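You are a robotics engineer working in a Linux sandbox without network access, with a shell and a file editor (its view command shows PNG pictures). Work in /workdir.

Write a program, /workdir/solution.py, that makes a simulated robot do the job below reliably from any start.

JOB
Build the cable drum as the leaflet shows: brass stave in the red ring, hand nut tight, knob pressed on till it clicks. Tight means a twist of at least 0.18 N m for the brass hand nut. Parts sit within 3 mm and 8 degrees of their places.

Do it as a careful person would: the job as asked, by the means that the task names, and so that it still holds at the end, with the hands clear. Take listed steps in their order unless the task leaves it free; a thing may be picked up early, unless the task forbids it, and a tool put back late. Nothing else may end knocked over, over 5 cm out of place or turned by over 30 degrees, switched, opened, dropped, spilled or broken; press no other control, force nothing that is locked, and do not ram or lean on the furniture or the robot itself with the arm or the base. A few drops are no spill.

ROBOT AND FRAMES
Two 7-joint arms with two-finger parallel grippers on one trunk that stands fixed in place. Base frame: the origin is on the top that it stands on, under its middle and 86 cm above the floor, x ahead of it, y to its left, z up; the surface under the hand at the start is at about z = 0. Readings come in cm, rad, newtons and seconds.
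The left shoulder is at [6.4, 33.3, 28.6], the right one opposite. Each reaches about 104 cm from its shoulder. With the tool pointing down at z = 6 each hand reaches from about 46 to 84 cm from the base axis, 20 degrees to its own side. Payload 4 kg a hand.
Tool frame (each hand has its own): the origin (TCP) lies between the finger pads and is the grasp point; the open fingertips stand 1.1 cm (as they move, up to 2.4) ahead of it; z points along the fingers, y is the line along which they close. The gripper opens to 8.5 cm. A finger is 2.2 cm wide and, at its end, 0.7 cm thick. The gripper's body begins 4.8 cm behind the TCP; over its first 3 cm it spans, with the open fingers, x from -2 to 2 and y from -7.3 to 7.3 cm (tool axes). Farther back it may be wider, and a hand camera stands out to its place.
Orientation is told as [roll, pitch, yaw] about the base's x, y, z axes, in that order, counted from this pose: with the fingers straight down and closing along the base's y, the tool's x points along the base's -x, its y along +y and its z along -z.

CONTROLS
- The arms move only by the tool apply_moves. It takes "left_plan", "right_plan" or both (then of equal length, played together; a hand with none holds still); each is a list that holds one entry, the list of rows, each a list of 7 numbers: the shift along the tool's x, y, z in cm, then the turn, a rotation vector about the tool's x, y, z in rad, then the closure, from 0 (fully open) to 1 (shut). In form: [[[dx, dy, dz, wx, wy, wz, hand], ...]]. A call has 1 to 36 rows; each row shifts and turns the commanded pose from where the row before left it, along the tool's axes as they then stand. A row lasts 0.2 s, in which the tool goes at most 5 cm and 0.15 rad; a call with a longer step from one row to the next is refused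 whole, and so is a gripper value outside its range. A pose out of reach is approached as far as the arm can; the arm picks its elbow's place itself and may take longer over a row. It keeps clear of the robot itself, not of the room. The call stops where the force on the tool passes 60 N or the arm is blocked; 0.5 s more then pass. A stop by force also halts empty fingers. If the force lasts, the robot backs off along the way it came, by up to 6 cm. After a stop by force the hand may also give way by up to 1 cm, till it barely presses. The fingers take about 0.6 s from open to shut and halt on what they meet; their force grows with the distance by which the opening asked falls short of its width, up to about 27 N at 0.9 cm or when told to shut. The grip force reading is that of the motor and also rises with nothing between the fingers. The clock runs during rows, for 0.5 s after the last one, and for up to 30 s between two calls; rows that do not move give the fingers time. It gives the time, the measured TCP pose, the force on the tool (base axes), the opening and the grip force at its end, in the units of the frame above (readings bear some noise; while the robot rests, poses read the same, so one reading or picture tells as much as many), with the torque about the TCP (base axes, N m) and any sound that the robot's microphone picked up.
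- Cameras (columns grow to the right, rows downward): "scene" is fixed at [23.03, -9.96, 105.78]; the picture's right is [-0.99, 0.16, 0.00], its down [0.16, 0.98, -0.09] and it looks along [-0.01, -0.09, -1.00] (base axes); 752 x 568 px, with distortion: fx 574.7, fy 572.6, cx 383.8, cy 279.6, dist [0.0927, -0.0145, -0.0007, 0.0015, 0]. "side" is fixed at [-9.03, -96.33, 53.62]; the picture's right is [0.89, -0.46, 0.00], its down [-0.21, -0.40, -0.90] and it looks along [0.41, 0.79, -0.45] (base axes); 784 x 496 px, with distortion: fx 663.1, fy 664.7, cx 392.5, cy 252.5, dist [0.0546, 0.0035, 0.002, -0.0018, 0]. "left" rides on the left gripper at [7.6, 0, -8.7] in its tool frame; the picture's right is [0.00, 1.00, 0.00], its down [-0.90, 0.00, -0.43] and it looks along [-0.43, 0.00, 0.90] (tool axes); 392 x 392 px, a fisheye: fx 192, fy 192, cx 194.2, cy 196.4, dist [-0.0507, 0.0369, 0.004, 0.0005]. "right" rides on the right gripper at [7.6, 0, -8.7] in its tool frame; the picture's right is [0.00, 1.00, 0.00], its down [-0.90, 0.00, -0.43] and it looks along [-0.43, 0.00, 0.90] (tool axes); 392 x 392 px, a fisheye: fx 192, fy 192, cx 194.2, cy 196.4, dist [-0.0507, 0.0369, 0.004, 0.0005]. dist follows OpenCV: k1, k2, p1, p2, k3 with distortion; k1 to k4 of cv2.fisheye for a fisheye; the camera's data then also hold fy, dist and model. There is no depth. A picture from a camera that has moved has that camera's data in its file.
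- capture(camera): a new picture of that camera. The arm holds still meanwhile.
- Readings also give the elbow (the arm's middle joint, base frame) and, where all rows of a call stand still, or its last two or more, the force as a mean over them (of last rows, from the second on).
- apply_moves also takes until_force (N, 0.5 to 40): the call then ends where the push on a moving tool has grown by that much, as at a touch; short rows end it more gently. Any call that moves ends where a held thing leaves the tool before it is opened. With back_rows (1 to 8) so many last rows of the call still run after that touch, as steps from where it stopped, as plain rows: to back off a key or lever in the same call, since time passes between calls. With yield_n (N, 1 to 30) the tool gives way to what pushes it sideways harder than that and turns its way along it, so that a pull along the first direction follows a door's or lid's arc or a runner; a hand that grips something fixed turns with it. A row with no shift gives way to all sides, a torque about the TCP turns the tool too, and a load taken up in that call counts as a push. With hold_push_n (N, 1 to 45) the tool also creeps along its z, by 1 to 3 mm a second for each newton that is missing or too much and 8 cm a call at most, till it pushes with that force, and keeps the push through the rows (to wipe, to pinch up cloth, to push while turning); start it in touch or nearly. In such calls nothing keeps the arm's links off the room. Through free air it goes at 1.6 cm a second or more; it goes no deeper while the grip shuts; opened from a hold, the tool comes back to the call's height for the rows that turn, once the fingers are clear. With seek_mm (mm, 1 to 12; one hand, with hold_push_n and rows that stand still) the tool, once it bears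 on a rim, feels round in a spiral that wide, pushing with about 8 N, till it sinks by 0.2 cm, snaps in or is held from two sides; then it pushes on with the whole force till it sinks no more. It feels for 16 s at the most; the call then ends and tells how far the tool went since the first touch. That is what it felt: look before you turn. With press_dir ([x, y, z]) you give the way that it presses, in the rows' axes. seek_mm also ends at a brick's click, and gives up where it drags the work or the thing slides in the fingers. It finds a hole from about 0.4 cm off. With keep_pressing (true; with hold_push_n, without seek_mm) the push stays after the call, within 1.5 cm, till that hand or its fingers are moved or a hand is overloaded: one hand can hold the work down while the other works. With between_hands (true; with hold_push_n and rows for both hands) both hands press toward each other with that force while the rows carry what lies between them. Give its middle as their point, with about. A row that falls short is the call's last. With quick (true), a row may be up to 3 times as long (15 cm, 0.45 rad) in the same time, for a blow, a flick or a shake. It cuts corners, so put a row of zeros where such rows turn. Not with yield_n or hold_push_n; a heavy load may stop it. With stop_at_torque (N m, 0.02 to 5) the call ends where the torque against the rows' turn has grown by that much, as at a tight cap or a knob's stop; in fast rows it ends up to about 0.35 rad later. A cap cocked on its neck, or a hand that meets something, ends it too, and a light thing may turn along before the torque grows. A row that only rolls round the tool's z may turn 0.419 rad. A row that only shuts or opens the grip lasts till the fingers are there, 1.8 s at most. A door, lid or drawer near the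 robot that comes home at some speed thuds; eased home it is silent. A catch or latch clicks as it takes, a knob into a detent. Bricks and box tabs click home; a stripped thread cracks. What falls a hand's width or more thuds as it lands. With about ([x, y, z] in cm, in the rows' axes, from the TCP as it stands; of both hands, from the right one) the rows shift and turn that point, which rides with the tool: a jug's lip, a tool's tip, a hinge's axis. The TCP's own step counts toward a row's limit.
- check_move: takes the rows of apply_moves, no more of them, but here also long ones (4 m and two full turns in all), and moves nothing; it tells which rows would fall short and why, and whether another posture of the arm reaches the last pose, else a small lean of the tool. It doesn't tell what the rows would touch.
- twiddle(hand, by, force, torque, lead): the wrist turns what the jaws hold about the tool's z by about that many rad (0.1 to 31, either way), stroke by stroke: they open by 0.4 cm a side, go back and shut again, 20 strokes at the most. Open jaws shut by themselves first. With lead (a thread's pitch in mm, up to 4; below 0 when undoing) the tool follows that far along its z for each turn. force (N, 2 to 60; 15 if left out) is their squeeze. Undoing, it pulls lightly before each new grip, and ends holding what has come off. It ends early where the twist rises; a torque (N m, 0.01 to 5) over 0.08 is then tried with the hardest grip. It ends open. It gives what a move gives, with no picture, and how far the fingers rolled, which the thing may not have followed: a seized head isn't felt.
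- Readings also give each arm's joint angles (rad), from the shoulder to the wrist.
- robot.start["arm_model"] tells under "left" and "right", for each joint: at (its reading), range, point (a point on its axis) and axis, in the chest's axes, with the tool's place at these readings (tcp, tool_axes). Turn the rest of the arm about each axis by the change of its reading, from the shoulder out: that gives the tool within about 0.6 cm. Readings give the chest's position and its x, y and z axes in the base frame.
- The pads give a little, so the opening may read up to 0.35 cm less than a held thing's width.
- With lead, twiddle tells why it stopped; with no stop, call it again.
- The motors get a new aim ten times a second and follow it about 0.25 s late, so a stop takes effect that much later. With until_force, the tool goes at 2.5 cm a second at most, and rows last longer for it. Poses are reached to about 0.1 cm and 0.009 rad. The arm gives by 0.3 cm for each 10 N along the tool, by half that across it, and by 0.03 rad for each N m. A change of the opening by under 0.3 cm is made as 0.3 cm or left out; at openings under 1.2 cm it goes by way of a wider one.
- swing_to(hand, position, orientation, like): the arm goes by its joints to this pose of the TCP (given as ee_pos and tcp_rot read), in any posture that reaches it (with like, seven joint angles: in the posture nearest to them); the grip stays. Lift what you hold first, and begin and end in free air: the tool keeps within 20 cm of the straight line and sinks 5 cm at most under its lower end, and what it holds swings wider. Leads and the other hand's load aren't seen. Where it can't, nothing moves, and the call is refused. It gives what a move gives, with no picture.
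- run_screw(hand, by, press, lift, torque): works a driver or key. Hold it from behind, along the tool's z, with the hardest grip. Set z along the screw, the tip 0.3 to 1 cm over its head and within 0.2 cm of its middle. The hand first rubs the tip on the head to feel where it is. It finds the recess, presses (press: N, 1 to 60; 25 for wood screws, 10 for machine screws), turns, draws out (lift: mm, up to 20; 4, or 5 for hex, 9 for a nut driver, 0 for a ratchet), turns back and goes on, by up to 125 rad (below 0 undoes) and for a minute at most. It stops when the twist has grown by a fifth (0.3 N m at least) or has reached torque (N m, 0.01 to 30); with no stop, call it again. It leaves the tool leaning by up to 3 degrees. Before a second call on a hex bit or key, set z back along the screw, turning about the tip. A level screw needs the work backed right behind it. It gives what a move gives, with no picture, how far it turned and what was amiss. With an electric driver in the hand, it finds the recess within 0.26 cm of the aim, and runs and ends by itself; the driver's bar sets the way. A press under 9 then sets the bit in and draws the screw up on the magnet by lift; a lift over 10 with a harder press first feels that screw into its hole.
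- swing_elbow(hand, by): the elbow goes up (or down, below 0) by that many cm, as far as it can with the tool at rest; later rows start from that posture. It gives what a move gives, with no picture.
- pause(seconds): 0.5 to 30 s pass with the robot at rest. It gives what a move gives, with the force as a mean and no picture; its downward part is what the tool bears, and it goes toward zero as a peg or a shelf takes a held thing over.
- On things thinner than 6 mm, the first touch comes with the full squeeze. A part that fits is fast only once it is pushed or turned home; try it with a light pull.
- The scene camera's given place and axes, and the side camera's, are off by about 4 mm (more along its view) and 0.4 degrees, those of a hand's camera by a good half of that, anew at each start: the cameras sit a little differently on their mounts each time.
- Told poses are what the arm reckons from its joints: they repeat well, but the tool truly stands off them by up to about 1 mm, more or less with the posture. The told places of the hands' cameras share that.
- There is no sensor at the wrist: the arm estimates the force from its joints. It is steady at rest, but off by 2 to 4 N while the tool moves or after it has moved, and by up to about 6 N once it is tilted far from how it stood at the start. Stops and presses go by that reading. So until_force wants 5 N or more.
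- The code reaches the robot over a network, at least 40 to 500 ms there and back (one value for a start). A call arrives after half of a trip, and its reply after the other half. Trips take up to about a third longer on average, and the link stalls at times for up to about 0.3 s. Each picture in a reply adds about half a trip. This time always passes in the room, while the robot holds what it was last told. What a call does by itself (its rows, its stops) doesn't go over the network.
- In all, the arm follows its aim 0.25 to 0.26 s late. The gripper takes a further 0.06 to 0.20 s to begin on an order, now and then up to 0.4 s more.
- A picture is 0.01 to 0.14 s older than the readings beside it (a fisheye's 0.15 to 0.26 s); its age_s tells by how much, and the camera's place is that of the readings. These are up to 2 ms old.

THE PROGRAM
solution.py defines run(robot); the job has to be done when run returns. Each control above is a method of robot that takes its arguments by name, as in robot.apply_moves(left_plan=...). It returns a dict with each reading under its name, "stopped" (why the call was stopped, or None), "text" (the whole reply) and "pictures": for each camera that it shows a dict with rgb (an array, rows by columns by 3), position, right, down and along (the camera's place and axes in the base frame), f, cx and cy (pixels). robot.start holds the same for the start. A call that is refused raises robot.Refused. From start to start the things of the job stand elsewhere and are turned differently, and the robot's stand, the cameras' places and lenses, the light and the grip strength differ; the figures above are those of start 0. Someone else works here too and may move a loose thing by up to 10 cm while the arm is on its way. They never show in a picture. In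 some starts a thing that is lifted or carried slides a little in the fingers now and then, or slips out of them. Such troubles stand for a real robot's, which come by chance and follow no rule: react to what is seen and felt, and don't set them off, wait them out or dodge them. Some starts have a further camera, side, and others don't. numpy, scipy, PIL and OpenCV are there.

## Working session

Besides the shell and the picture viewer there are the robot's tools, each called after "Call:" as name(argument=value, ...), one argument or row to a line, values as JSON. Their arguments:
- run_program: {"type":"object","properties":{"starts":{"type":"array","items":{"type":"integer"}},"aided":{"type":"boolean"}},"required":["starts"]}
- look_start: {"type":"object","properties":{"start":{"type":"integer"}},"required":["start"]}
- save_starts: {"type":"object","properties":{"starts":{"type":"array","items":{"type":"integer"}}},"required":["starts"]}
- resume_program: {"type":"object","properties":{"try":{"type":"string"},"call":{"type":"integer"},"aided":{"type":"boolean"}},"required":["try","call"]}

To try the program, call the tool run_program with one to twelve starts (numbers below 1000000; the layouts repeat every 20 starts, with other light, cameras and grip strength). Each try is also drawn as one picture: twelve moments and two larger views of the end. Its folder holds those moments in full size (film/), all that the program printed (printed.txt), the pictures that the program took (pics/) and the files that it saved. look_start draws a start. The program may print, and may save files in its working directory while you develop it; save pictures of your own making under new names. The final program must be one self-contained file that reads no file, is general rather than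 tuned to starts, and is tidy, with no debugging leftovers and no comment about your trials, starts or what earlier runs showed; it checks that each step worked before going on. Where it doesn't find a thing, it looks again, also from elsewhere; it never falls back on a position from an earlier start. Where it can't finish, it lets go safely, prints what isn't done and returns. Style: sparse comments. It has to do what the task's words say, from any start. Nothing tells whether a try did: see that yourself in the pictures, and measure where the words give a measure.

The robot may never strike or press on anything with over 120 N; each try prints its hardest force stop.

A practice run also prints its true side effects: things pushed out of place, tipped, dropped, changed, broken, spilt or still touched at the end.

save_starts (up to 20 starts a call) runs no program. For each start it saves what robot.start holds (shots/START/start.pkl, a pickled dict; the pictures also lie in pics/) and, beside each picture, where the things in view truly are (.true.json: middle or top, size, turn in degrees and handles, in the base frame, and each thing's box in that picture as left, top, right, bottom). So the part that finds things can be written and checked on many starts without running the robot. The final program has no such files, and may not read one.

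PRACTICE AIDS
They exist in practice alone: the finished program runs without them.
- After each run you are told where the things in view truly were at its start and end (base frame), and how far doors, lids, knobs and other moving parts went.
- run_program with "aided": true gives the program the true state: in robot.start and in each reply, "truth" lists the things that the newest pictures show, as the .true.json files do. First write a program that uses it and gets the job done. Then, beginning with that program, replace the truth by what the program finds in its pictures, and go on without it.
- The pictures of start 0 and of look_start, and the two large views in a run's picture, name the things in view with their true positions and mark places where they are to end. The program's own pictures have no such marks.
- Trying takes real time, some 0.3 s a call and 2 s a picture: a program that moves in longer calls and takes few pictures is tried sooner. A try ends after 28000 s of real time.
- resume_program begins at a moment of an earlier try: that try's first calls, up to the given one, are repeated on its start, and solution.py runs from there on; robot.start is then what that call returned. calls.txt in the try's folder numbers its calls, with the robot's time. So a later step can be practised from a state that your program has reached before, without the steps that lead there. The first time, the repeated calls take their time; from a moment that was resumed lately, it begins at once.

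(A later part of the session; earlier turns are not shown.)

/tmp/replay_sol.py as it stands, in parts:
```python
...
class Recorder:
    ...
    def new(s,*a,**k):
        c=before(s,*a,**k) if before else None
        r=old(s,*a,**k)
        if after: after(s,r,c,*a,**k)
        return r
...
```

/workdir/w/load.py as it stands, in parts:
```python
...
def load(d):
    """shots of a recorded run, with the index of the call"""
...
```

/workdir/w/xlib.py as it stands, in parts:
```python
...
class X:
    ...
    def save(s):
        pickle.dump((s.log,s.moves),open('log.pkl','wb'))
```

Call:
run_program(
  starts=[100,101,102,103,104,105,106,107,108,109,110,111],
)

```text
start 100: the simulator could not run this start; take another

start 101: the program ran to its end; ended at 1109 s after 564 calls; force stops 0; side effects: none; picture: runs/026_start101/film.png
truly, at the start (base frame, cm): flanged drum shaft middle [31.8, 26.1, 7.4], turned -145.0 degrees; brass stave middle [47.2, 38.1, 4.5], turned -131.0 degrees; silver stave middle [43.4, 33.8, 4.5], turned -131.0 degrees; silver stave middle [46.5, 46.4, 4.5], turned -131.0 degrees; silver stave middle [42.7, 42.1, 4.5], turned -131.0 degrees; silver stave middle [38.8, 37.7, 4.5], turned -131.0 degrees; silver stave middle [51.0, 42.5, 4.5], turned -131.0 degrees; long sleeve middle [28.4, 16.4, 1.3], turned -40.0 degrees; top flange middle [53.4, 22.3, 2.1], turned 38.0 degrees; red ball bearing middle [12.8, -9.3, 0.5], turned 167.0 degrees; blue collar middle [14.2, -2.2, 1.2], turned -86.0 degrees; drum sprocket middle [20.5, 9.7, 1.7], turned -130.0 degrees; orange crank arm middle [24.9, -6.5, 2.5], turned -93.0 degrees; thick washer middle [15.1, 3.2, 2.0], turned -130.0 degrees;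 brass hand nut middle [7.2, 6.2, 1.8], turned -7.0 degrees; black crank knob middle [28.3, 7.9, 2.8], turned -3.0 degrees
truly, at the end (base frame, cm): flanged drum shaft middle [32.1, 26.2, 7.4], turned -145.0 degrees; brass stave middle [29.7, 29.6, 3.7], turned -130.0 degrees; silver stave middle [27.9, 25.8, 3.7], turned -100.0 degrees; silver stave middle [36.3, 26.5, 3.7], turned 125.0 degrees; silver stave middle [34.5, 22.7, 3.7], turned -130.0 degrees; silver stave middle [33.9, 30.0, 3.7], turned -130.0 degrees; silver stave middle [30.3, 22.4, 3.7], turned -129.0 degrees; long sleeve middle [32.1, 26.2, 3.7], turned -22.0 degrees; top flange middle [32.1, 26.2, 7.3], turned 95.0 degrees; red ball bearing middle [32.1, 26.1, 8.9], turned -84.0 degrees; blue collar middle [32.1, 26.1, 10.1], turned -72.0 degrees; drum sprocket middle [32.1, 26.2, 11.5], turned -85.0 degrees; orange crank arm middle [29.7, 24.5, 13.5], turned -145.0 degrees; thick washer middle [32.1, 26.2, 13.2], turned -83.0 degrees; brass hand nut middle [32.1, 26.2, 14.2], turned -12.0 degrees; black crank knob middle [27.2, 22.8, 14.8], turned 9.0 degrees

start 102: the program ran to its end; ended at 1020 s after 481 calls; force stops 0; side effects: none; picture: runs/026_start102/film.png
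truly, at the start (base frame, cm): flanged drum shaft middle [32.6, 28.6, 7.4], turned -130.0 degrees; brass stave middle [51.3, 40.1, 4.5], turned -128.0 degrees; silver stave middle [47.8, 35.5, 4.5], turned -128.0 degrees; silver stave middle [50.1, 48.3, 4.5], turned -128.0 degrees; silver stave middle [46.6, 43.8, 4.5], turned -128.0 degrees; silver stave middle [43.0, 39.2, 4.5], turned -128.0 degrees; silver stave middle [54.9, 44.7, 4.5], turned -128.0 degrees; long sleeve middle [23.0, 26.8, 1.3], turned -11.0 degrees; top flange middle [58.3, 24.8, 2.1], turned 144.0 degrees; red ball bearing middle [17.9, 15.3, 1.5], turned -137.0 degrees; blue collar middle [12.5, 8.9, 1.7], turned -160.0 degrees; drum sprocket middle [30.1, 14.3, 1.7], turned 138.0 degrees; orange crank arm middle [23.2, -3.0, 2.5], turned 66.0 degrees; thick washer middle [18.4, 6.8, 2.0], turned -137.0 degrees; brass hand nut middle [12.9, -0.2, 0.8], turned -78.0 degrees; black crank knob middle [37.3, 7.6, 2.8], turned -25.0 degrees
truly, at the end (base frame, cm): flanged drum shaft middle [32.6, 28.6, 7.4], turned -130.0 degrees; brass stave middle [29.4, 31.3, 3.7], turned -161.0 degrees; silver stave middle [35.8, 25.8, 3.7], turned -131.0 degrees; silver stave middle [33.4, 32.7, 3.7], turned -130.0 degrees; silver stave middle [36.5, 30.0, 3.7], turned 124.0 degrees; silver stave middle [28.6, 27.1, 3.7], turned -145.0 degrees; silver stave middle [31.8, 24.4, 3.7], turned -115.0 degrees; long sleeve middle [32.6, 28.6, 3.7], turned -35.0 degrees; top flange middle [32.6, 28.6, 7.3], turned 109.0 degrees; red ball bearing middle [32.6, 28.5, 8.9], turned -41.0 degrees; blue collar middle [32.6, 28.6, 10.1], turned -96.0 degrees; drum sprocket middle [32.6, 28.6, 11.5], turned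 170.0 degrees; orange crank arm middle [30.7, 26.4, 13.5], turned -131.0 degrees; thick washer middle [32.6, 28.6, 13.2], turned -100.0 degrees; brass hand nut middle [32.6, 28.6, 14.2], turned -70.0 degrees; black crank knob middle [28.7, 24.0, 14.8], turned -4.0 degrees

start 103: the program ran to its end; ended at 1193 s after 552 calls; force stops 0; side effects: none; picture: runs/026_start103/film.png
truly, at the start (base frame, cm): flanged drum shaft middle [36.9, 19.3, 7.4], turned -127.0 degrees; brass stave middle [49.1, 35.2, 4.5], turned -133.0 degrees; silver stave middle [45.1, 31.0, 4.5], turned -133.0 degrees; silver stave middle [48.7, 43.5, 4.5], turned -133.0 degrees; silver stave middle [44.7, 39.3, 4.5], turned -133.0 degrees; silver stave middle [40.7, 35.1, 4.5], turned -133.0 degrees; silver stave middle [53.0, 39.4, 4.5], turned -133.0 degrees; long sleeve middle [17.2, 23.6, 1.3], turned 5.0 degrees; top flange middle [62.7, 31.9, 2.1], turned 44.0 degrees; red ball bearing middle [10.6, 11.7, 1.3], turned -86.0 degrees; blue collar middle [9.1, 0.2, 0.7], turned 172.0 degrees; drum sprocket middle [22.9, 8.4, 1.7], turned -65.0 degrees; orange crank arm middle [16.4, -2.4, 2.5], turned -121.0 degrees; thick washer middle [15.4, 1.2, 2.0], turned -132.0 degrees; brass hand nut middle [21.6, -7.6, 1.8], turned 176.0 degrees; black crank knob middle [43.6, 7.7, 1.5], turned -100.0 degrees
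truly, at the end (base frame, cm): flanged drum shaft middle [36.9, 19.3, 7.4], turned -127.0 degrees; brass stave middle [33.5, 21.8, 3.7], turned -142.0 degrees; silver stave middle [36.5, 15.2, 3.7], turned -142.0 degrees; silver stave middle [40.8, 21.0, 3.7], turned 128.0 degrees; silver stave middle [40.3, 16.8, 3.7], turned -142.0 degrees; silver stave middle [37.5, 23.5, 3.7], turned 83.0 degrees; silver stave middle [33.0, 17.6, 3.7], turned 158.0 degrees; long sleeve middle [36.9, 19.3, 3.7], turned -154.0 degrees; top flange middle [36.9, 19.3, 7.3], turned 53.0 degrees; red ball bearing middle [37.0, 19.3, 8.9], turned -178.0 degrees; blue collar middle [36.9, 19.3, 10.1], turned -15.0 degrees; drum sprocket middle [36.9, 19.3, 11.5], turned -6.0 degrees; orange crank arm middle [35.2, 17.0, 13.5], turned -127.0 degrees; thick washer middle [37.0, 19.4, 13.2], turned -96.0 degrees; brass hand nut middle [36.9, 19.3, 14.2], turned -144.0 degrees; black crank knob middle [33.3, 14.5, 14.8], turned 28.0 degrees

start 104: the program ran to its end; ended at 1076 s after 511 calls; force stops 0; side effects: none; picture: runs/026_start104/film.png
truly, at the start (base frame, cm): flanged drum shaft middle [35.4, 28.1, 7.4], turned -126.0 degrees; brass stave middle [49.8, 42.4, 4.5], turned -126.0 degrees; silver stave middle [46.4, 37.7, 4.5], turned -126.0 degrees; silver stave middle [48.3, 50.6, 4.5], turned -126.0 degrees; silver stave middle [44.9, 45.9, 4.5], turned -126.0 degrees; silver stave middle [41.5, 41.2, 4.5], turned -126.0 degrees; silver stave middle [53.2, 47.1, 4.5], turned -126.0 degrees; long sleeve middle [21.6, 19.6, 3.5], turned -133.0 degrees; top flange middle [57.5, 36.8, 2.1], turned -126.0 degrees; red ball bearing middle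 [21.1, -0.9, 1.3], turned 70.0 degrees; blue collar middle [32.3, 1.3, 1.7], turned 85.0 degrees; drum sprocket middle [24.4, 13.1, 1.7], turned -133.0 degrees; orange crank arm middle [15.5, 17.2, 2.5], turned 132.0 degrees; thick washer middle [18.6, 6.9, 2.0], turned -133.0 degrees; brass hand nut middle [11.7, 1.0, 0.8], turned -174.0 degrees; black crank knob middle [40.1, 16.0, 1.5], turned -83.0 degrees
truly, at the end (base frame, cm): flanged drum shaft middle [35.4, 28.1, 7.4], turned -126.0 degrees; brass stave middle [32.1, 30.6, 3.7], turned 174.0 degrees; silver stave middle [31.6, 26.4, 3.7], turned -170.0 degrees; silver stave middle [39.2, 29.8, 3.7], turned -81.0 degrees; silver stave middle [38.8, 25.6, 3.7], turned -126.0 degrees; silver stave middle [35.8, 32.3, 3.7], turned -170.0 degrees; silver stave middle [34.9, 23.9, 3.7], turned -126.0 degrees; long sleeve middle [35.4, 28.1, 3.7], turned -125.0 degrees; top flange middle [35.4, 28.0, 7.3], turned 173.0 degrees; red ball bearing middle [35.4, 28.0, 8.9], turned 137.0 degrees; blue collar middle [35.4, 28.0, 10.1], turned 124.0 degrees; drum sprocket middle [35.4, 28.1, 11.5], turned -127.0 degrees; orange crank arm middle [33.7, 25.8, 13.5], turned -127.0 degrees; thick washer middle [35.5, 28.1, 13.2], turned -112.0 degrees; brass hand nut middle [35.4, 28.1, 14.2], turned -177.0 degrees; black crank knob middle [31.8, 23.3, 14.8], turned -137.0 degrees

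start 105: the program ran to its end; ended at 1391 s after 747 calls; force stops 0; side effects: none; picture: runs/026_start105/film.png
truly, at the start (base frame, cm): flanged drum shaft middle [41.2, 22.4, 7.4], turned 33.0 degrees; brass stave middle [49.0, 41.5, 4.5], turned -130.0 degrees; silver stave middle [45.3, 37.1, 4.5], turned -130.0 degrees; silver stave middle [48.2, 49.8, 4.5], turned -130.0 degrees; silver stave middle [44.5, 45.4, 4.5], turned -130.0 degrees; silver stave middle [40.7, 41.0, 4.5], turned -130.0 degrees; silver stave middle [52.8, 45.9, 4.5], turned -130.0 degrees; long sleeve middle [22.2, 23.1, 3.5], turned -96.0 degrees; top flange middle [56.3, 35.3, 2.1], turned -130.0 degrees; red ball bearing middle [18.1, -7.9, 0.5], turned 166.0 degrees; blue collar middle [10.7, 4.0, 0.7], turned -73.0 degrees; drum sprocket middle [26.7, 19.7, 1.7], turned 137.0 degrees; orange crank arm middle [27.9, -1.9, 2.8], turned -156.0 degrees; thick washer middle [18.2, 8.3, 2.0], turned -132.0 degrees; brass hand nut middle [26.8, 9.0, 1.8], turned 35.0 degrees; black crank knob middle [35.9, -1.2, 1.5], turned -162.0 degrees
truly, at the end (base frame, cm): flanged drum shaft middle [41.2, 22.4, 7.4], turned 32.0 degrees; brass stave middle [43.5, 18.8, 3.7], turned -132.0 degrees; silver stave middle [43.2, 26.1, 3.7], turned -132.0 degrees; silver stave middle [37.1, 22.2, 3.7], turned -133.0 degrees; silver stave middle [39.0, 25.9, 3.7], turned -118.0 degrees; silver stave middle [39.3, 18.7, 3.7], turned -133.0 degrees; silver stave middle [45.4, 22.5, 3.7], turned -178.0 degrees; long sleeve middle [41.2, 22.3, 3.7], turned 13.0 degrees; top flange middle [41.2, 22.4, 7.3], turned -88.0 degrees; red ball bearing middle [41.2, 22.3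, 8.9], turned -131.0 degrees; blue collar middle [41.2, 22.3, 10.1], turned -26.0 degrees; drum sprocket middle [41.2, 22.3, 11.5], turned -148.0 degrees; orange crank arm middle [43.6, 23.9, 13.5], turned 32.0 degrees; thick washer middle [41.2, 22.4, 13.2], turned -135.0 degrees; brass hand nut middle [41.2, 22.4, 14.2], turned 56.0 degrees; black crank knob middle [46.3, 25.5, 14.8], turned -40.0 degrees

start 106: the program ran to its end; ended at 1083 s after 577 calls; force stops 0; side effects: none; picture: runs/026_start106/film.png
truly, at the start (base frame, cm): flanged drum shaft middle [34.6, 27.2, 7.4], turned 142.0 degrees; brass stave middle [52.8, 39.9, 4.5], turned -138.0 degrees; silver stave middle [48.5, 36.0, 4.5], turned -138.0 degrees; silver stave middle [53.1, 48.2, 4.5], turned -138.0 degrees; silver stave middle [48.8, 44.3, 4.5], turned -138.0 degrees; silver stave middle [44.5, 40.4, 4.5], turned -138.0 degrees; silver stave middle [57.1, 43.8, 4.5], turned -138.0 degrees; long sleeve middle [19.6, 20.8, 3.5], turned 133.0 degrees; top flange middle [56.4, 24.0, 2.1], turned 130.0 degrees; red ball bearing middle [7.1, 6.5, 0.5], turned -17.0 degrees; blue collar middle [24.7, -4.7, 1.7], turned 86.0 degrees; drum sprocket middle [24.9, 12.6, 1.7], turned -138.0 degrees; orange crank arm middle [32.1, 1.6, 3.3], turned 45.0 degrees; thick washer middle [18.6, 6.9, 2.0], turned -138.0 degrees; brass hand nut middle [24.1, 3.1, 1.8], turned 42.0 degrees; black crank knob middle [31.5, 13.0, 2.8], turned -141.0 degrees
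truly, at the end (base frame, cm): flanged drum shaft middle [34.7, 27.1, 7.4], turned 141.0 degrees; brass stave middle [37.3, 30.3, 3.7], turned 111.0 degrees; silver stave middle [30.5, 27.7, 3.7], turned -128.0 degrees; silver stave middle [36.2, 23.1, 3.7], turned -69.0 degrees; silver stave middle [32.2, 23.9, 3.7], turned -142.0 degrees; silver stave middle [38.9, 26.5, 3.7], turned -143.0 degrees; silver stave middle [33.2, 31.1, 3.7], turned -144.0 degrees; long sleeve middle [34.8, 27.1, 3.7], turned 169.0 degrees; top flange middle [34.7, 27.1, 7.3], turned 82.0 degrees; red ball bearing middle [34.8, 27.1, 8.9], turned 19.0 degrees; blue collar middle [34.8, 27.1, 10.1], turned 77.0 degrees; drum sprocket middle [34.7, 27.1, 11.5], turned -99.0 degrees; orange crank arm middle [32.5, 28.9, 13.5], turned 140.0 degrees; thick washer middle [34.7, 27.1, 13.2], turned -145.0 degrees; brass hand nut middle [34.7, 27.1, 14.2], turned 79.0 degrees; black crank knob middle [30.1, 30.9, 14.8], turned -105.0 degrees

start 107: the program ran to its end; ended at 1408 s after 646 calls; force stops 0; side effects: none; picture: runs/026_start107/film.png
truly, at the start (base frame, cm): flanged drum shaft middle [30.5, -15.9, 7.4], turned -178.0 degrees; brass stave middle [30.7, 3.7, 4.5], turned -92.0 degrees; silver stave middle [30.5, -2.1, 4.5], turned -92.0 degrees; silver stave middle [24.9, 9.7, 4.5], turned -92.0 degrees; silver stave middle [24.7, 3.9, 4.5], turned -92.0 degrees; silver stave middle [24.5, -1.9, 4.5], turned -92.0 degrees; silver stave middle [30.9, 9.5, 4.5], turned -92.0 degrees; long sleeve middle [23.4, -26.5, 1.3], turned -170.0 degrees; top flange middle [40.2, 3.4, 2.1], turned -92.0 degrees; red ball bearing middle [19.5, -46.4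, 1.5], turned -53.0 degrees; blue collar middle [34.7, -48.1, 1.2], turned -119.0 degrees; drum sprocket middle [22.6, -37.9, 1.7], turned 170.0 degrees; orange crank arm middle [40.5, -42.5, 2.9], turned -48.0 degrees; thick washer middle [27.8, -44.5, 2.0], turned -79.0 degrees; brass hand nut middle [26.4, -50.3, 0.8], turned -137.0 degrees; black crank knob middle [26.5, -25.7, 1.5], turned 10.0 degrees
truly, at the end (base frame, cm): flanged drum shaft middle [30.3, -15.8, 7.4], turned -180.0 degrees; brass stave middle [30.3, -11.6, 3.7], turned 150.0 degrees; silver stave middle [26.6, -18.0, 3.7], turned -59.0 degrees; silver stave middle [33.9, -17.9, 3.7], turned -90.0 degrees; silver stave middle [30.3, -20.0, 3.7], turned -89.0 degrees; silver stave middle [34.0, -13.7, 3.7], turned -90.0 degrees; silver stave middle [26.6, -13.7, 3.7], turned -75.0 degrees; long sleeve middle [30.3, -15.8, 3.7], turned -74.0 degrees; top flange middle [30.3, -15.8, 7.3], turned 120.0 degrees; red ball bearing middle [30.3, -15.8, 8.9], turned 50.0 degrees; blue collar middle [30.2, -15.8, 10.1], turned -118.0 degrees; drum sprocket middle [30.3, -15.8, 11.5], turned -61.0 degrees; orange crank arm middle [27.4, -15.8, 13.5], turned 179.0 degrees; thick washer middle [30.3, -15.9, 13.2], turned -61.0 degrees; brass hand nut middle [30.3, -15.8, 14.2], turned -152.0 degrees; black crank knob middle [24.3, -15.7, 14.8], turned 112.0 degrees

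start 108: the program ran to its end; ended at 1509 s after 623 calls; force stops 0; side effects: none; picture: runs/026_start108/film.png
truly, at the start (base frame, cm): flanged drum shaft middle [31.3, 29.9, 7.4], turned 76.0 degrees; brass stave middle [54.1, 39.6, 4.5], turned -130.0 degrees; silver stave middle [50.4, 35.2, 4.5], turned -130.0 degrees; silver stave middle [53.3, 47.9, 4.5], turned -130.0 degrees; silver stave middle [49.6, 43.5, 4.5], turned -130.0 degrees; silver stave middle [45.8, 39.0, 4.5], turned -130.0 degrees; silver stave middle [57.9, 44.0, 4.5], turned -130.0 degrees; long sleeve middle [23.7, 20.7, 3.5], turned -31.0 degrees; top flange middle [57.6, 27.3, 2.1], turned 147.0 degrees; red ball bearing middle [23.5, -2.3, 1.5], turned -98.0 degrees; blue collar middle [13.3, 12.2, 1.7], turned 104.0 degrees; drum sprocket middle [26.3, 13.9, 1.7], turned -126.0 degrees; orange crank arm middle [33.0, 1.8, 3.3], turned -135.0 degrees; thick washer middle [19.2, 6.3, 2.0], turned -135.0 degrees; brass hand nut middle [16.2, 2.7, 1.0], turned 20.0 degrees; black crank knob middle [30.2, 6.7, 2.8], turned -81.0 degrees
truly, at the end (base frame, cm): flanged drum shaft middle [27.3, 39.1, 7.4], turned 77.0 degrees; brass stave middle [31.4, 38.2, 3.7], turned -90.0 degrees; silver stave middle [26.1, 43.2, 3.7], turned -178.0 degrees; silver stave middle [28.5, 35.2, 3.7], turned -119.0 degrees; silver stave middle [24.4, 36.1, 3.7], turned 62.0 degrees; silver stave middle [23.2, 40.1, 3.7], turned -134.0 degrees; silver stave middle [30.2, 42.2, 3.7], turned -42.0 degrees; long sleeve middle [27.3, 39.2, 3.7], turned 15.0 degrees; top flange middle [27.3, 39.1, 7.3], turned -104.0 degrees; red ball bearing middle [27.3, 39.1, 8.9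], turned 9.0 degrees; blue collar middle [27.3, 39.2, 10.1], turned 121.0 degrees; drum sprocket middle [27.3, 39.1, 11.5], turned -43.0 degrees; orange crank arm middle [27.9, 41.9, 13.5], turned 77.0 degrees; brass hand nut middle [27.3, 39.1, 14.2], turned 86.0 degrees; black crank knob middle [28.6, 45.0, 14.8], turned -6.0 degrees; blue shorts middle [-26.8, -11.6, 3.3], its own corners (two of the hem, then the upper outer ends) [[-29.2, -7.0, 0.2], [-37.4, -16.7, 0.1], [-30.4, -25.0, 0.6], [-18.9, -17.0, 0.3]], the middle of its top edge [-30.4, -17.6, 0.1], 17% lying open

start 109: the program ran to its end; ended at 1094 s after 576 calls; force stops 0; side effects: none; picture: runs/026_start109/film.png
truly, at the start (base frame, cm): flanged drum shaft middle [34.0, 28.0, 7.4], turned 82.0 degrees; brass stave middle [49.8, 41.7, 4.5], turned -133.0 degrees; silver stave middle [45.9, 37.5, 4.5], turned -133.0 degrees; silver stave middle [49.3, 50.1, 4.5], turned -133.0 degrees; silver stave middle [45.4, 45.8, 4.5], turned -133.0 degrees; silver stave middle [41.5, 41.5, 4.5], turned -133.0 degrees; silver stave middle [53.7, 46.0, 4.5], turned -133.0 degrees; long sleeve middle [22.6, 18.9, 3.5], turned -135.0 degrees; top flange middle [57.7, 24.5, 1.9], turned -42.0 degrees; red ball bearing middle [18.5, 14.8, 1.5], turned -135.0 degrees; blue collar middle [33.3, -3.4, 1.3], turned 39.0 degrees; drum sprocket middle [25.2, 12.3, 1.7], turned -135.0 degrees; orange crank arm middle [18.2, -1.5, 1.5], turned -64.0 degrees; thick washer middle [19.2, 6.3, 2.0], turned -135.0 degrees; brass hand nut middle [29.0, 5.5, 1.8], turned -132.0 degrees; black crank knob middle [36.5, 7.2, 2.8], turned -32.0 degrees
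truly, at the end (base frame, cm): flanged drum shaft middle [34.1, 30.0, 7.4], turned 79.0 degrees; brass stave middle [38.3, 29.2, 3.7], turned 140.0 degrees; silver stave middle [32.7, 33.9, 3.7], turned -100.0 degrees; silver stave middle [35.5, 26.0, 3.7], turned -130.0 degrees; silver stave middle [31.4, 26.8, 3.7], turned -116.0 degrees; silver stave middle [29.9, 30.7, 3.7], turned -146.0 degrees; silver stave middle [36.8, 33.2, 3.7], turned -146.0 degrees; long sleeve middle [34.1, 30.0, 3.7], turned -115.0 degrees; top flange middle [34.1, 30.0, 7.3], turned 80.0 degrees; red ball bearing middle [34.1, 30.0, 8.9], turned -131.0 degrees; blue collar middle [34.1, 30.0, 10.1], turned 5.0 degrees; drum sprocket middle [34.1, 30.0, 11.5], turned -99.0 degrees; orange crank arm middle [34.7, 32.8, 13.5], turned 79.0 degrees; thick washer middle [34.1, 29.9, 13.2], turned -101.0 degrees; brass hand nut middle [34.1, 30.0, 14.2], turned -92.0 degrees; black crank knob middle [35.3, 35.9, 14.8], turned 18.0 degrees

start 110: the program ran to its end; ended at 1417 s after 599 calls; force stops 0; side effects: none; picture: runs/026_start110/film.png
truly, at the start (base frame, cm): flanged drum shaft middle [31.1, 28.9, 7.4], turned 56.0 degrees; brass stave middle [49.3, 38.2, 4.5], turned -136.0 degrees; silver stave middle [45.2, 34.2, 4.5], turned -136.0 degrees; silver stave middle [49.3, 46.6, 4.5], turned -136.0 degrees; silver stave middle [45.1, 42.5, 4.5], turned -136.0 degrees; silver stave middle [41.0, 38.5, 4.5], turned -136.0 degrees; silver stave middle [53.5, 42.3, 4.5], turned -136.0 degrees; long sleeve middle [19.4, 26.1, 1.3], turned 43.0 degrees; top flange middle [57.7, 24.5, 2.1], turned -68.0 degrees; red ball bearing middle [16.4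, 13.3, 1.5], turned -122.0 degrees; blue collar middle [10.5, 11.4, 1.7], turned -32.0 degrees; drum sprocket middle [25.2, 12.3, 1.7], turned -135.0 degrees; orange crank arm middle [21.0, -3.1, 1.5], turned -44.0 degrees; thick washer middle [19.2, 6.3, 2.0], turned -135.0 degrees; brass hand nut middle [11.7, 4.4, 0.8], turned -31.0 degrees; black crank knob middle [41.2, 6.1, 1.8], turned -83.0 degrees
truly, at the end (base frame, cm): flanged drum shaft middle [31.4, 28.8, 7.4], turned 56.0 degrees; brass stave middle [34.8, 26.4, 3.7], turned -154.0 degrees; silver stave middle [31.7, 33.0, 3.7], turned 145.0 degrees; silver stave middle [31.0, 24.5, 3.7], turned -140.0 degrees; silver stave middle [27.6, 26.9, 3.7], turned -139.0 degrees; silver stave middle [28.0, 31.1, 3.7], turned -139.0 degrees; silver stave middle [35.2, 30.6, 3.7], turned -64.0 degrees; long sleeve middle [31.3, 28.7, 3.7], turned 163.0 degrees; top flange middle [31.4, 28.7, 7.3], turned -5.0 degrees; red ball bearing middle [31.4, 28.8, 8.9], turned -85.0 degrees; blue collar middle [31.4, 28.8, 10.1], turned -8.0 degrees; drum sprocket middle [31.4, 28.7, 11.5], turned -125.0 degrees; orange crank arm middle [33.0, 31.1, 13.5], turned 55.0 degrees; thick washer middle [31.3, 28.7, 13.2], turned -95.0 degrees; brass hand nut middle [31.4, 28.8, 14.2], turned -36.0 degrees; black crank knob middle [34.8, 33.7, 14.8], turned -44.0 degrees

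start 111: the simulator could not run this start; take another
```

```bash
cd /workdir && cmp solution.py w/final_026.py && echo same; ls runs | grep 026; ls runs/026_start108 | head -20; for s in 101 102 103 104 105 106 107 108 109 110; do echo "$s printed: [$(cat runs/026_start$s/printed.txt)]"; done; tail -32 runs/026_start108/calls.txt | cut -c1-220; ls runs/026_start100 runs/026_start111 2>&1 | head -20
```

```text
same
026_start100
026_start101
026_start102
026_start103
026_start104
026_start105
026_start106
026_start107
026_start108
026_start109
026_start110
026_start111
calls.txt
film
film.png
pics
printed.txt
solution.py
101 printed: []
102 printed: []
103 printed: []
104 printed: []
105 printed: []
106 printed: []
107 printed: []
108 printed: []
109 printed: []
110 printed: []
592 1457.1 s swing_to
593 1458.4 s pause
594 1458.6 s capture
595 1462.1 s apply_moves
596 1463.4 s pause
597 1463.6 s capture
598 1465.2 s apply_moves
599 1466.6 s apply_moves
600 1468.4 s apply_moves
601 1470.6 s apply_moves
602 1474.9 s swing_to
603 1476.2 s pause
604 1476.4 s capture
605 1478.4 s apply_moves
606 1479.6 s pause
607 1479.9 s capture
608 1481.7 s apply_moves
609 1484.6 s apply_moves
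610 1485.9 s apply_moves
611 1487.7 s apply_moves
612 1488.9 s pause
613 1489.2 s capture
614 1490.8 s apply_moves
615 1494.9 s apply_moves
616 1496.1 s pause
617 1496.3 s capture
618 1498.6 s apply_moves
619 1501.1 s apply_moves
620 1503.0 s apply_moves
621 1505.0 s apply_moves
622 1506.1 s apply_moves
623 1509.3 s apply_moves
runs/026_start100:
pics
printed.txt
solution.py

runs/026_start111:
pics
printed.txt
solution.py
```

View /workdir/runs/026_start108/film.png

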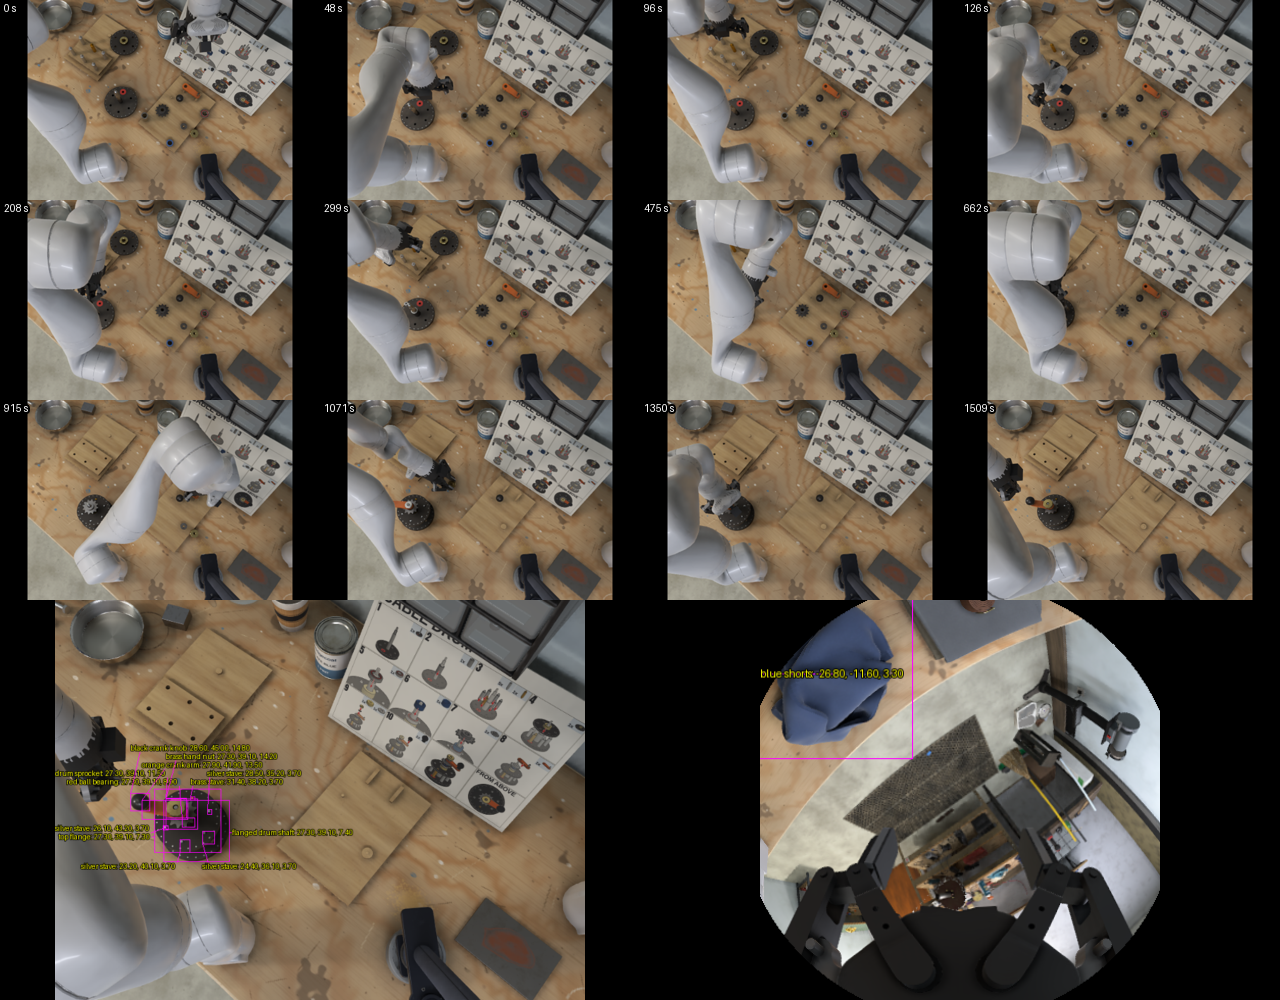

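```bash
cd /workdir && for s in 100 111; do echo "== $s"; cat runs/026_start$s/printed.txt | head; ls runs/026_start$s/pics | wc -l; ls -la --time-style=full-iso runs/026_start$s/pics | sed -n '4,5p;$p'; ls -la --time-style=full-iso runs/026_start$s; done; for s in 101 102 103 104 105 106 107 108 109 110; do echo $s $(stat -c %y runs/026_start$s/film.png) $(ls runs/026_start$s/pics/*.png | wc -l); done; ls runs/026_start108/pics/*.png | tail -14; grep -c . runs/026_start108/calls.txt; awk '{print $4}' runs/026_start108/calls.txt | sort | uniq -c
```

```text
== 100
110
-rw-r--r-- 1 agent agent    264 1970-01-01 00:00:00.000000000 +0000 000_left.json
-rw-r--r-- 1 agent agent 198253 1970-01-01 00:00:00.000000000 +0000 000_left.png
-rw-r--r-- 1 agent agent 232720 1970-01-01 00:00:00.000000000 +0000 267_right.png
total 140
drwxr-xr-x   4 agent agent   4096 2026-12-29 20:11:05.750136113 +0000 .
drwxr-xr-x 150 agent agent   4096 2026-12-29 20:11:06.718136070 +0000 ..
drwxr-xr-x   2 agent agent  16384 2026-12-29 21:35:37.140608223 +0000 .link
drwxr-xr-x   2 agent agent   4096 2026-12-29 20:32:57.154910481 +0000 pics
-rw-r--r--   1 agent agent      0 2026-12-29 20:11:05.726745466 +0000 printed.txt
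-rw-r--r--   1 agent agent 112801 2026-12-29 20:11:05.166212963 +0000 solution.py
== 111
66
-rw-r--r-- 1 agent agent    267 1970-01-01 00:00:00.000000000 +0000 000_left.json
-rw-r--r-- 1 agent agent 256253 1970-01-01 00:00:00.000000000 +0000 000_left.png
-rw-r--r-- 1 agent agent 243414 1970-01-01 00:00:00.000000000 +0000 157_right.png
total 136
drwxr-xr-x   4 agent agent   4096 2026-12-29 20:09:56.298139232 +0000 .
drwxr-xr-x 150 agent agent   4096 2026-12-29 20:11:06.718136070 +0000 ..
drwxr-xr-x   2 agent agent  12288 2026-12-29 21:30:50.076195873 +0000 .link
drwxr-xr-x   2 agent agent   4096 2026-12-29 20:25:10.249923196 +0000 pics
-rw-r--r--   1 agent agent      0 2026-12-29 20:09:55.654881813 +0000 printed.txt
-rw-r--r--   1 agent agent 112801 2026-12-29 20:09:55.135667052 +0000 solution.py
101 1970-01-01 00:00:00.000000000 +0000 118
102 1970-01-01 00:00:00.000000000 +0000 102
103 1970-01-01 00:00:00.000000000 +0000 113
104 1970-01-01 00:00:00.000000000 +0000 110
105 1970-01-01 00:00:00.000000000 +0000 156
106 1970-01-01 00:00:00.000000000 +0000 112
107 1970-01-01 00:00:00.000000000 +0000 128
108 1970-01-01 00:00:00.000000000 +0000 136
109 1970-01-01 00:00:00.000000000 +0000 123
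110 1970-01-01 00:00:00.000000000 +0000 125
runs/026_start108/pics/587_left.png
runs/026_start108/pics/592_left.png
runs/026_start108/pics/600_left.png
runs/026_start108/pics/608_left.png
runs/026_start108/pics/615_left.png
runs/026_start108/pics/634_left.png
runs/026_start108/pics/640_left.png
runs/026_start108/pics/643_left.png
runs/026_start108/pics/647_left.png
runs/026_start108/pics/650_left.png
runs/026_start108/pics/657_left.png
runs/026_start108/pics/660_left.png
runs/026_start108/pics/666_left.png
runs/026_start108/pics/670_left.png
623
    287 apply_moves
    132 capture
    135 pause
     66 swing_to
      3 twiddle
```

```bash
cd /workdir && python3 - <<'E'
import glob,os
from PIL import Image,ImageDraw
rows=[sorted(glob.glob('runs/026_start100/pics/*_right.png'))[-4:],sorted(glob.glob('runs/026_start111/pics/*_right.png'))[-4:],
      [f'runs/026_start108/pics/{n}_left.png' for n in ('587','592','634','670')]]
im=Image.new('RGB',(392*4,392*3))
for r,row in enumerate(rows):
    for c,f in enumerate(row):
        p=Image.open(f).convert('RGB'); ImageDraw.Draw(p).text((3,3),f.split('/')[1][4:]+' '+os.path.basename(f),fill='yellow'); im.paste(p,(392*c,392*r))
im.save('w/look_026.png')
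E
for s in 100 111; do ls runs/026_start$s/pics/*.png | xargs -n1 basename | sed 's/_.*//' | tr '\n' ' '; echo; done; ps aux | grep -c "[p]ython"; free -g | head -2; df -h /workdir | tail -1
```

```text
000 000 000 000 010 013 017 021 025 028 032 035 039 045 049 058 061 070 075 078 087 090 097 103 106 115 119 125 130 133 142 146 151 156 162 167 172 178 183 188 194 199 204 210 215 220 226 231 236 241 247 252 260 263 267 
000 000 000 000 008 012 015 019 023 027 031 034 038 044 048 063 066 076 080 085 090 093 103 106 113 119 122 130 133 140 145 148 157 
1
               total        used        free      shared  buff/cache   available
Mem:               3           0           3           0           0           3
/dev/vda        252G  6.5G   75G   8% /
```

View /workdir/w/look_026.png

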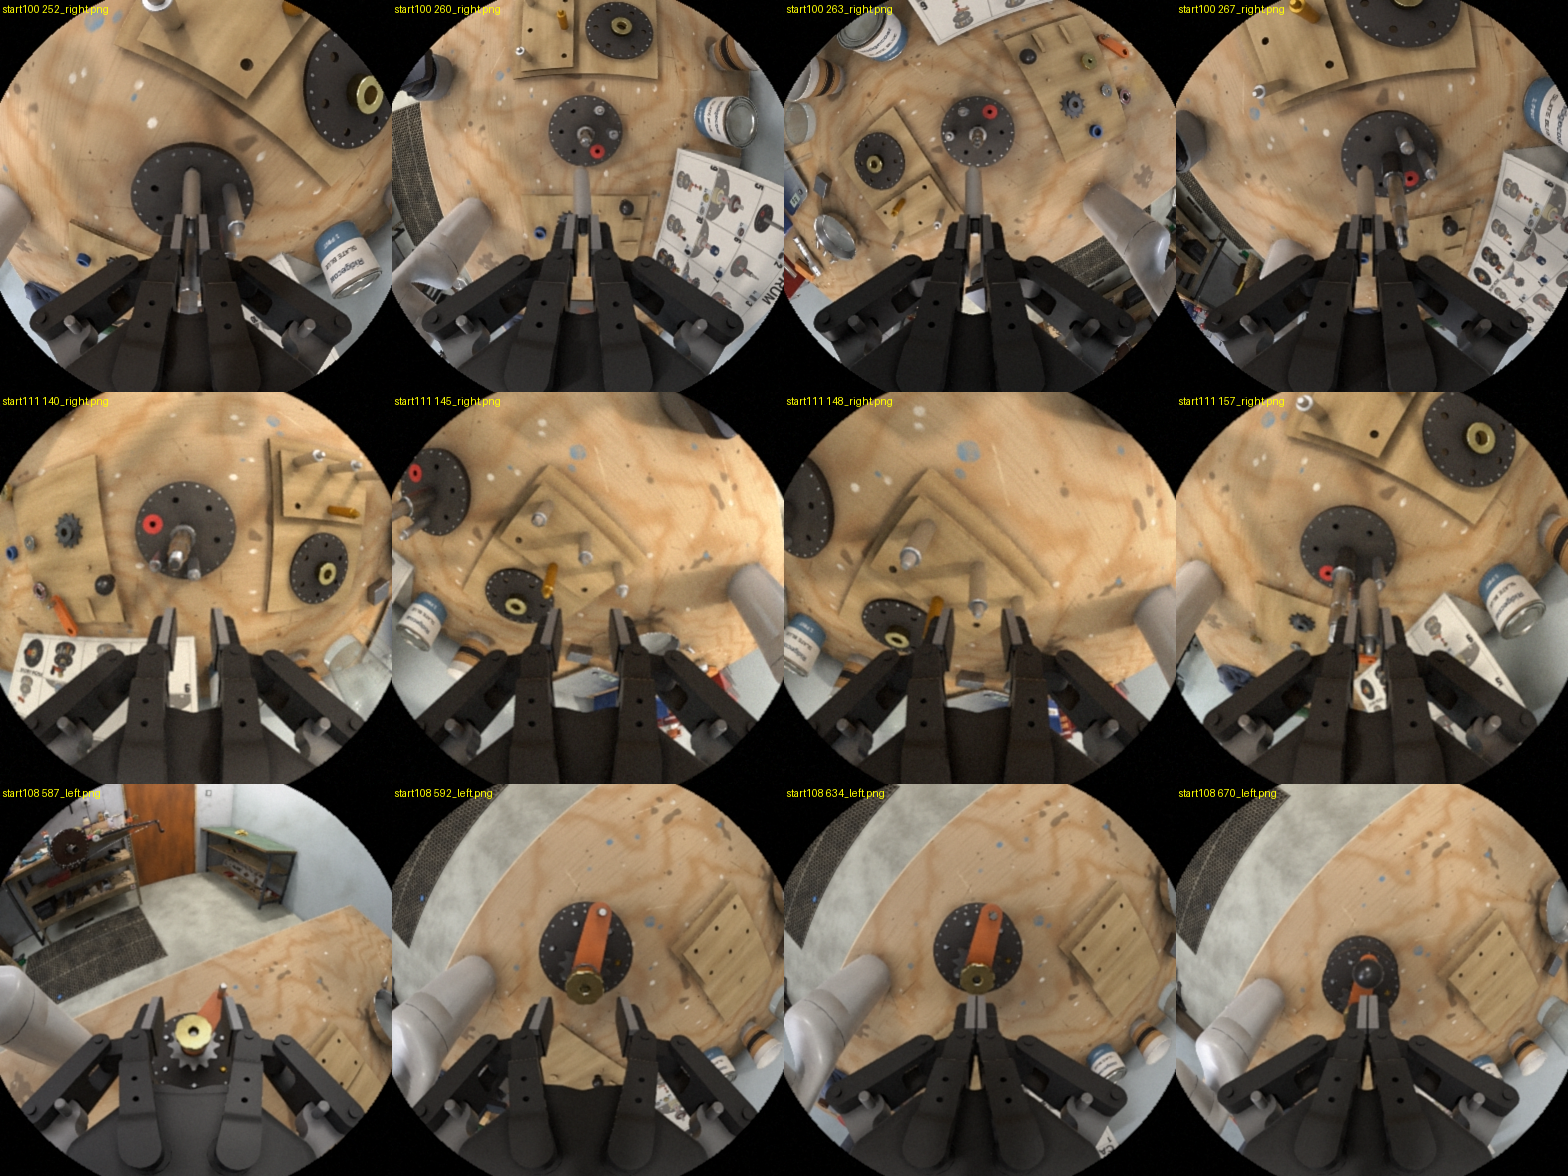

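```bash
cd /workdir && python3 - <<'E'
import glob,os,json
from PIL import Image,ImageDraw
ns='119 125 130 133 142 146 151 156 162 178 199 252'.split()
im=Image.new('RGB',(392*4,392*3))
for i,n in enumerate(ns):
    f=f'runs/026_start100/pics/{n}_right.png'
    p=Image.open(f).convert('RGB'); ImageDraw.Draw(p).text((3,3),n,fill='yellow'); im.paste(p,(392*(i%4),392*(i//4)))
im.save('w/look_026b.png')
for f in sorted(glob.glob('runs/026_start100/pics/*_right.json'))[20:]:
    d=json.load(open(f)); print(os.path.basename(f)[:3],d['position'],d['along'])
E
```

```text
103 [21.21, -3.27, 25.54] [0.4161, 0.1061, -0.9031]
106 [21.23, -3.45, 19.05] [0.4191, 0.1128, -0.9009]
115 [28.96, -16.69, 25.57] [0.3022, 0.2998, -0.9049]
119 [28.91, -16.9, 17.05] [0.3007, 0.3024, -0.9045]
125 [28.83, -16.61, 25.63] [0.3026, 0.2939, -0.9067]
130 [15.42, -2.69, 23.18] [0.4609, 0.4556, -0.7617]
133 [15.28, -2.78, 16.75] [0.4681, 0.4571, -0.7562]
142 [25.06, -2.79, 23.3] [0.3255, -0.5563, -0.7646]
146 [24.96, -2.91, 14.85] [0.3331, -0.559, -0.7593]
151 [25.14, -3.07, 15.83] [0.3265, -0.5579, -0.7629]
156 [25.14, -3.07, 15.81] [0.3313, -0.5606, -0.7588]
162 [25.01, -3.12, 15.85] [0.3302, -0.5541, -0.7642]
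167 [25.1, -3.16, 15.91] [0.3298, -0.5557, -0.7631]
172 [25.13, -3.19, 15.87] [0.3326, -0.555, -0.7625]
178 [25.25, -3.22, 15.86] [0.3301, -0.5591, -0.7607]
183 [25.2, -3.22, 15.89] [0.3261, -0.5581, -0.7629]
188 [25.29, -3.32, 15.87] [0.3259, -0.5581, -0.7632]
194 [25.32, -3.26, 15.89] [0.3248, -0.5563, -0.7649]
199 [25.24, -3.32, 15.9] [0.3319, -0.5582, -0.7604]
204 [25.3, -3.38, 15.98] [0.3296, -0.5525, -0.7656]
210 [25.46, -3.34, 15.91] [0.3228, -0.5614, -0.762]
215 [25.43, -3.43, 15.93] [0.3212, -0.557, -0.7659]
220 [25.51, -3.38, 15.92] [0.3247, -0.5566, -0.7647]
226 [25.49, -3.6, 16.06] [0.3258, -0.5532, -0.7667]
231 [25.47, -3.6, 15.96] [0.3276, -0.5584, -0.7622]
236 [25.58, -3.56, 15.96] [0.3228, -0.5608, -0.7624]
241 [25.53, -3.7, 15.95] [0.3276, -0.5575, -0.7628]
247 [25.65, -3.59, 15.99] [0.3212, -0.5621, -0.7622]
252 [25.53, -3.49, 16.02] [0.3202, -0.556, -0.7671]
260 [31.98, -11.63, 34.81] [0.0065, -0.4317, -0.902]
263 [35.33, -16.8, 34.81] [-0.3717, 0.2111, -0.904]
267 [32.56, -2.59, 23.29] [-0.1615, -0.6241, -0.7645]
```

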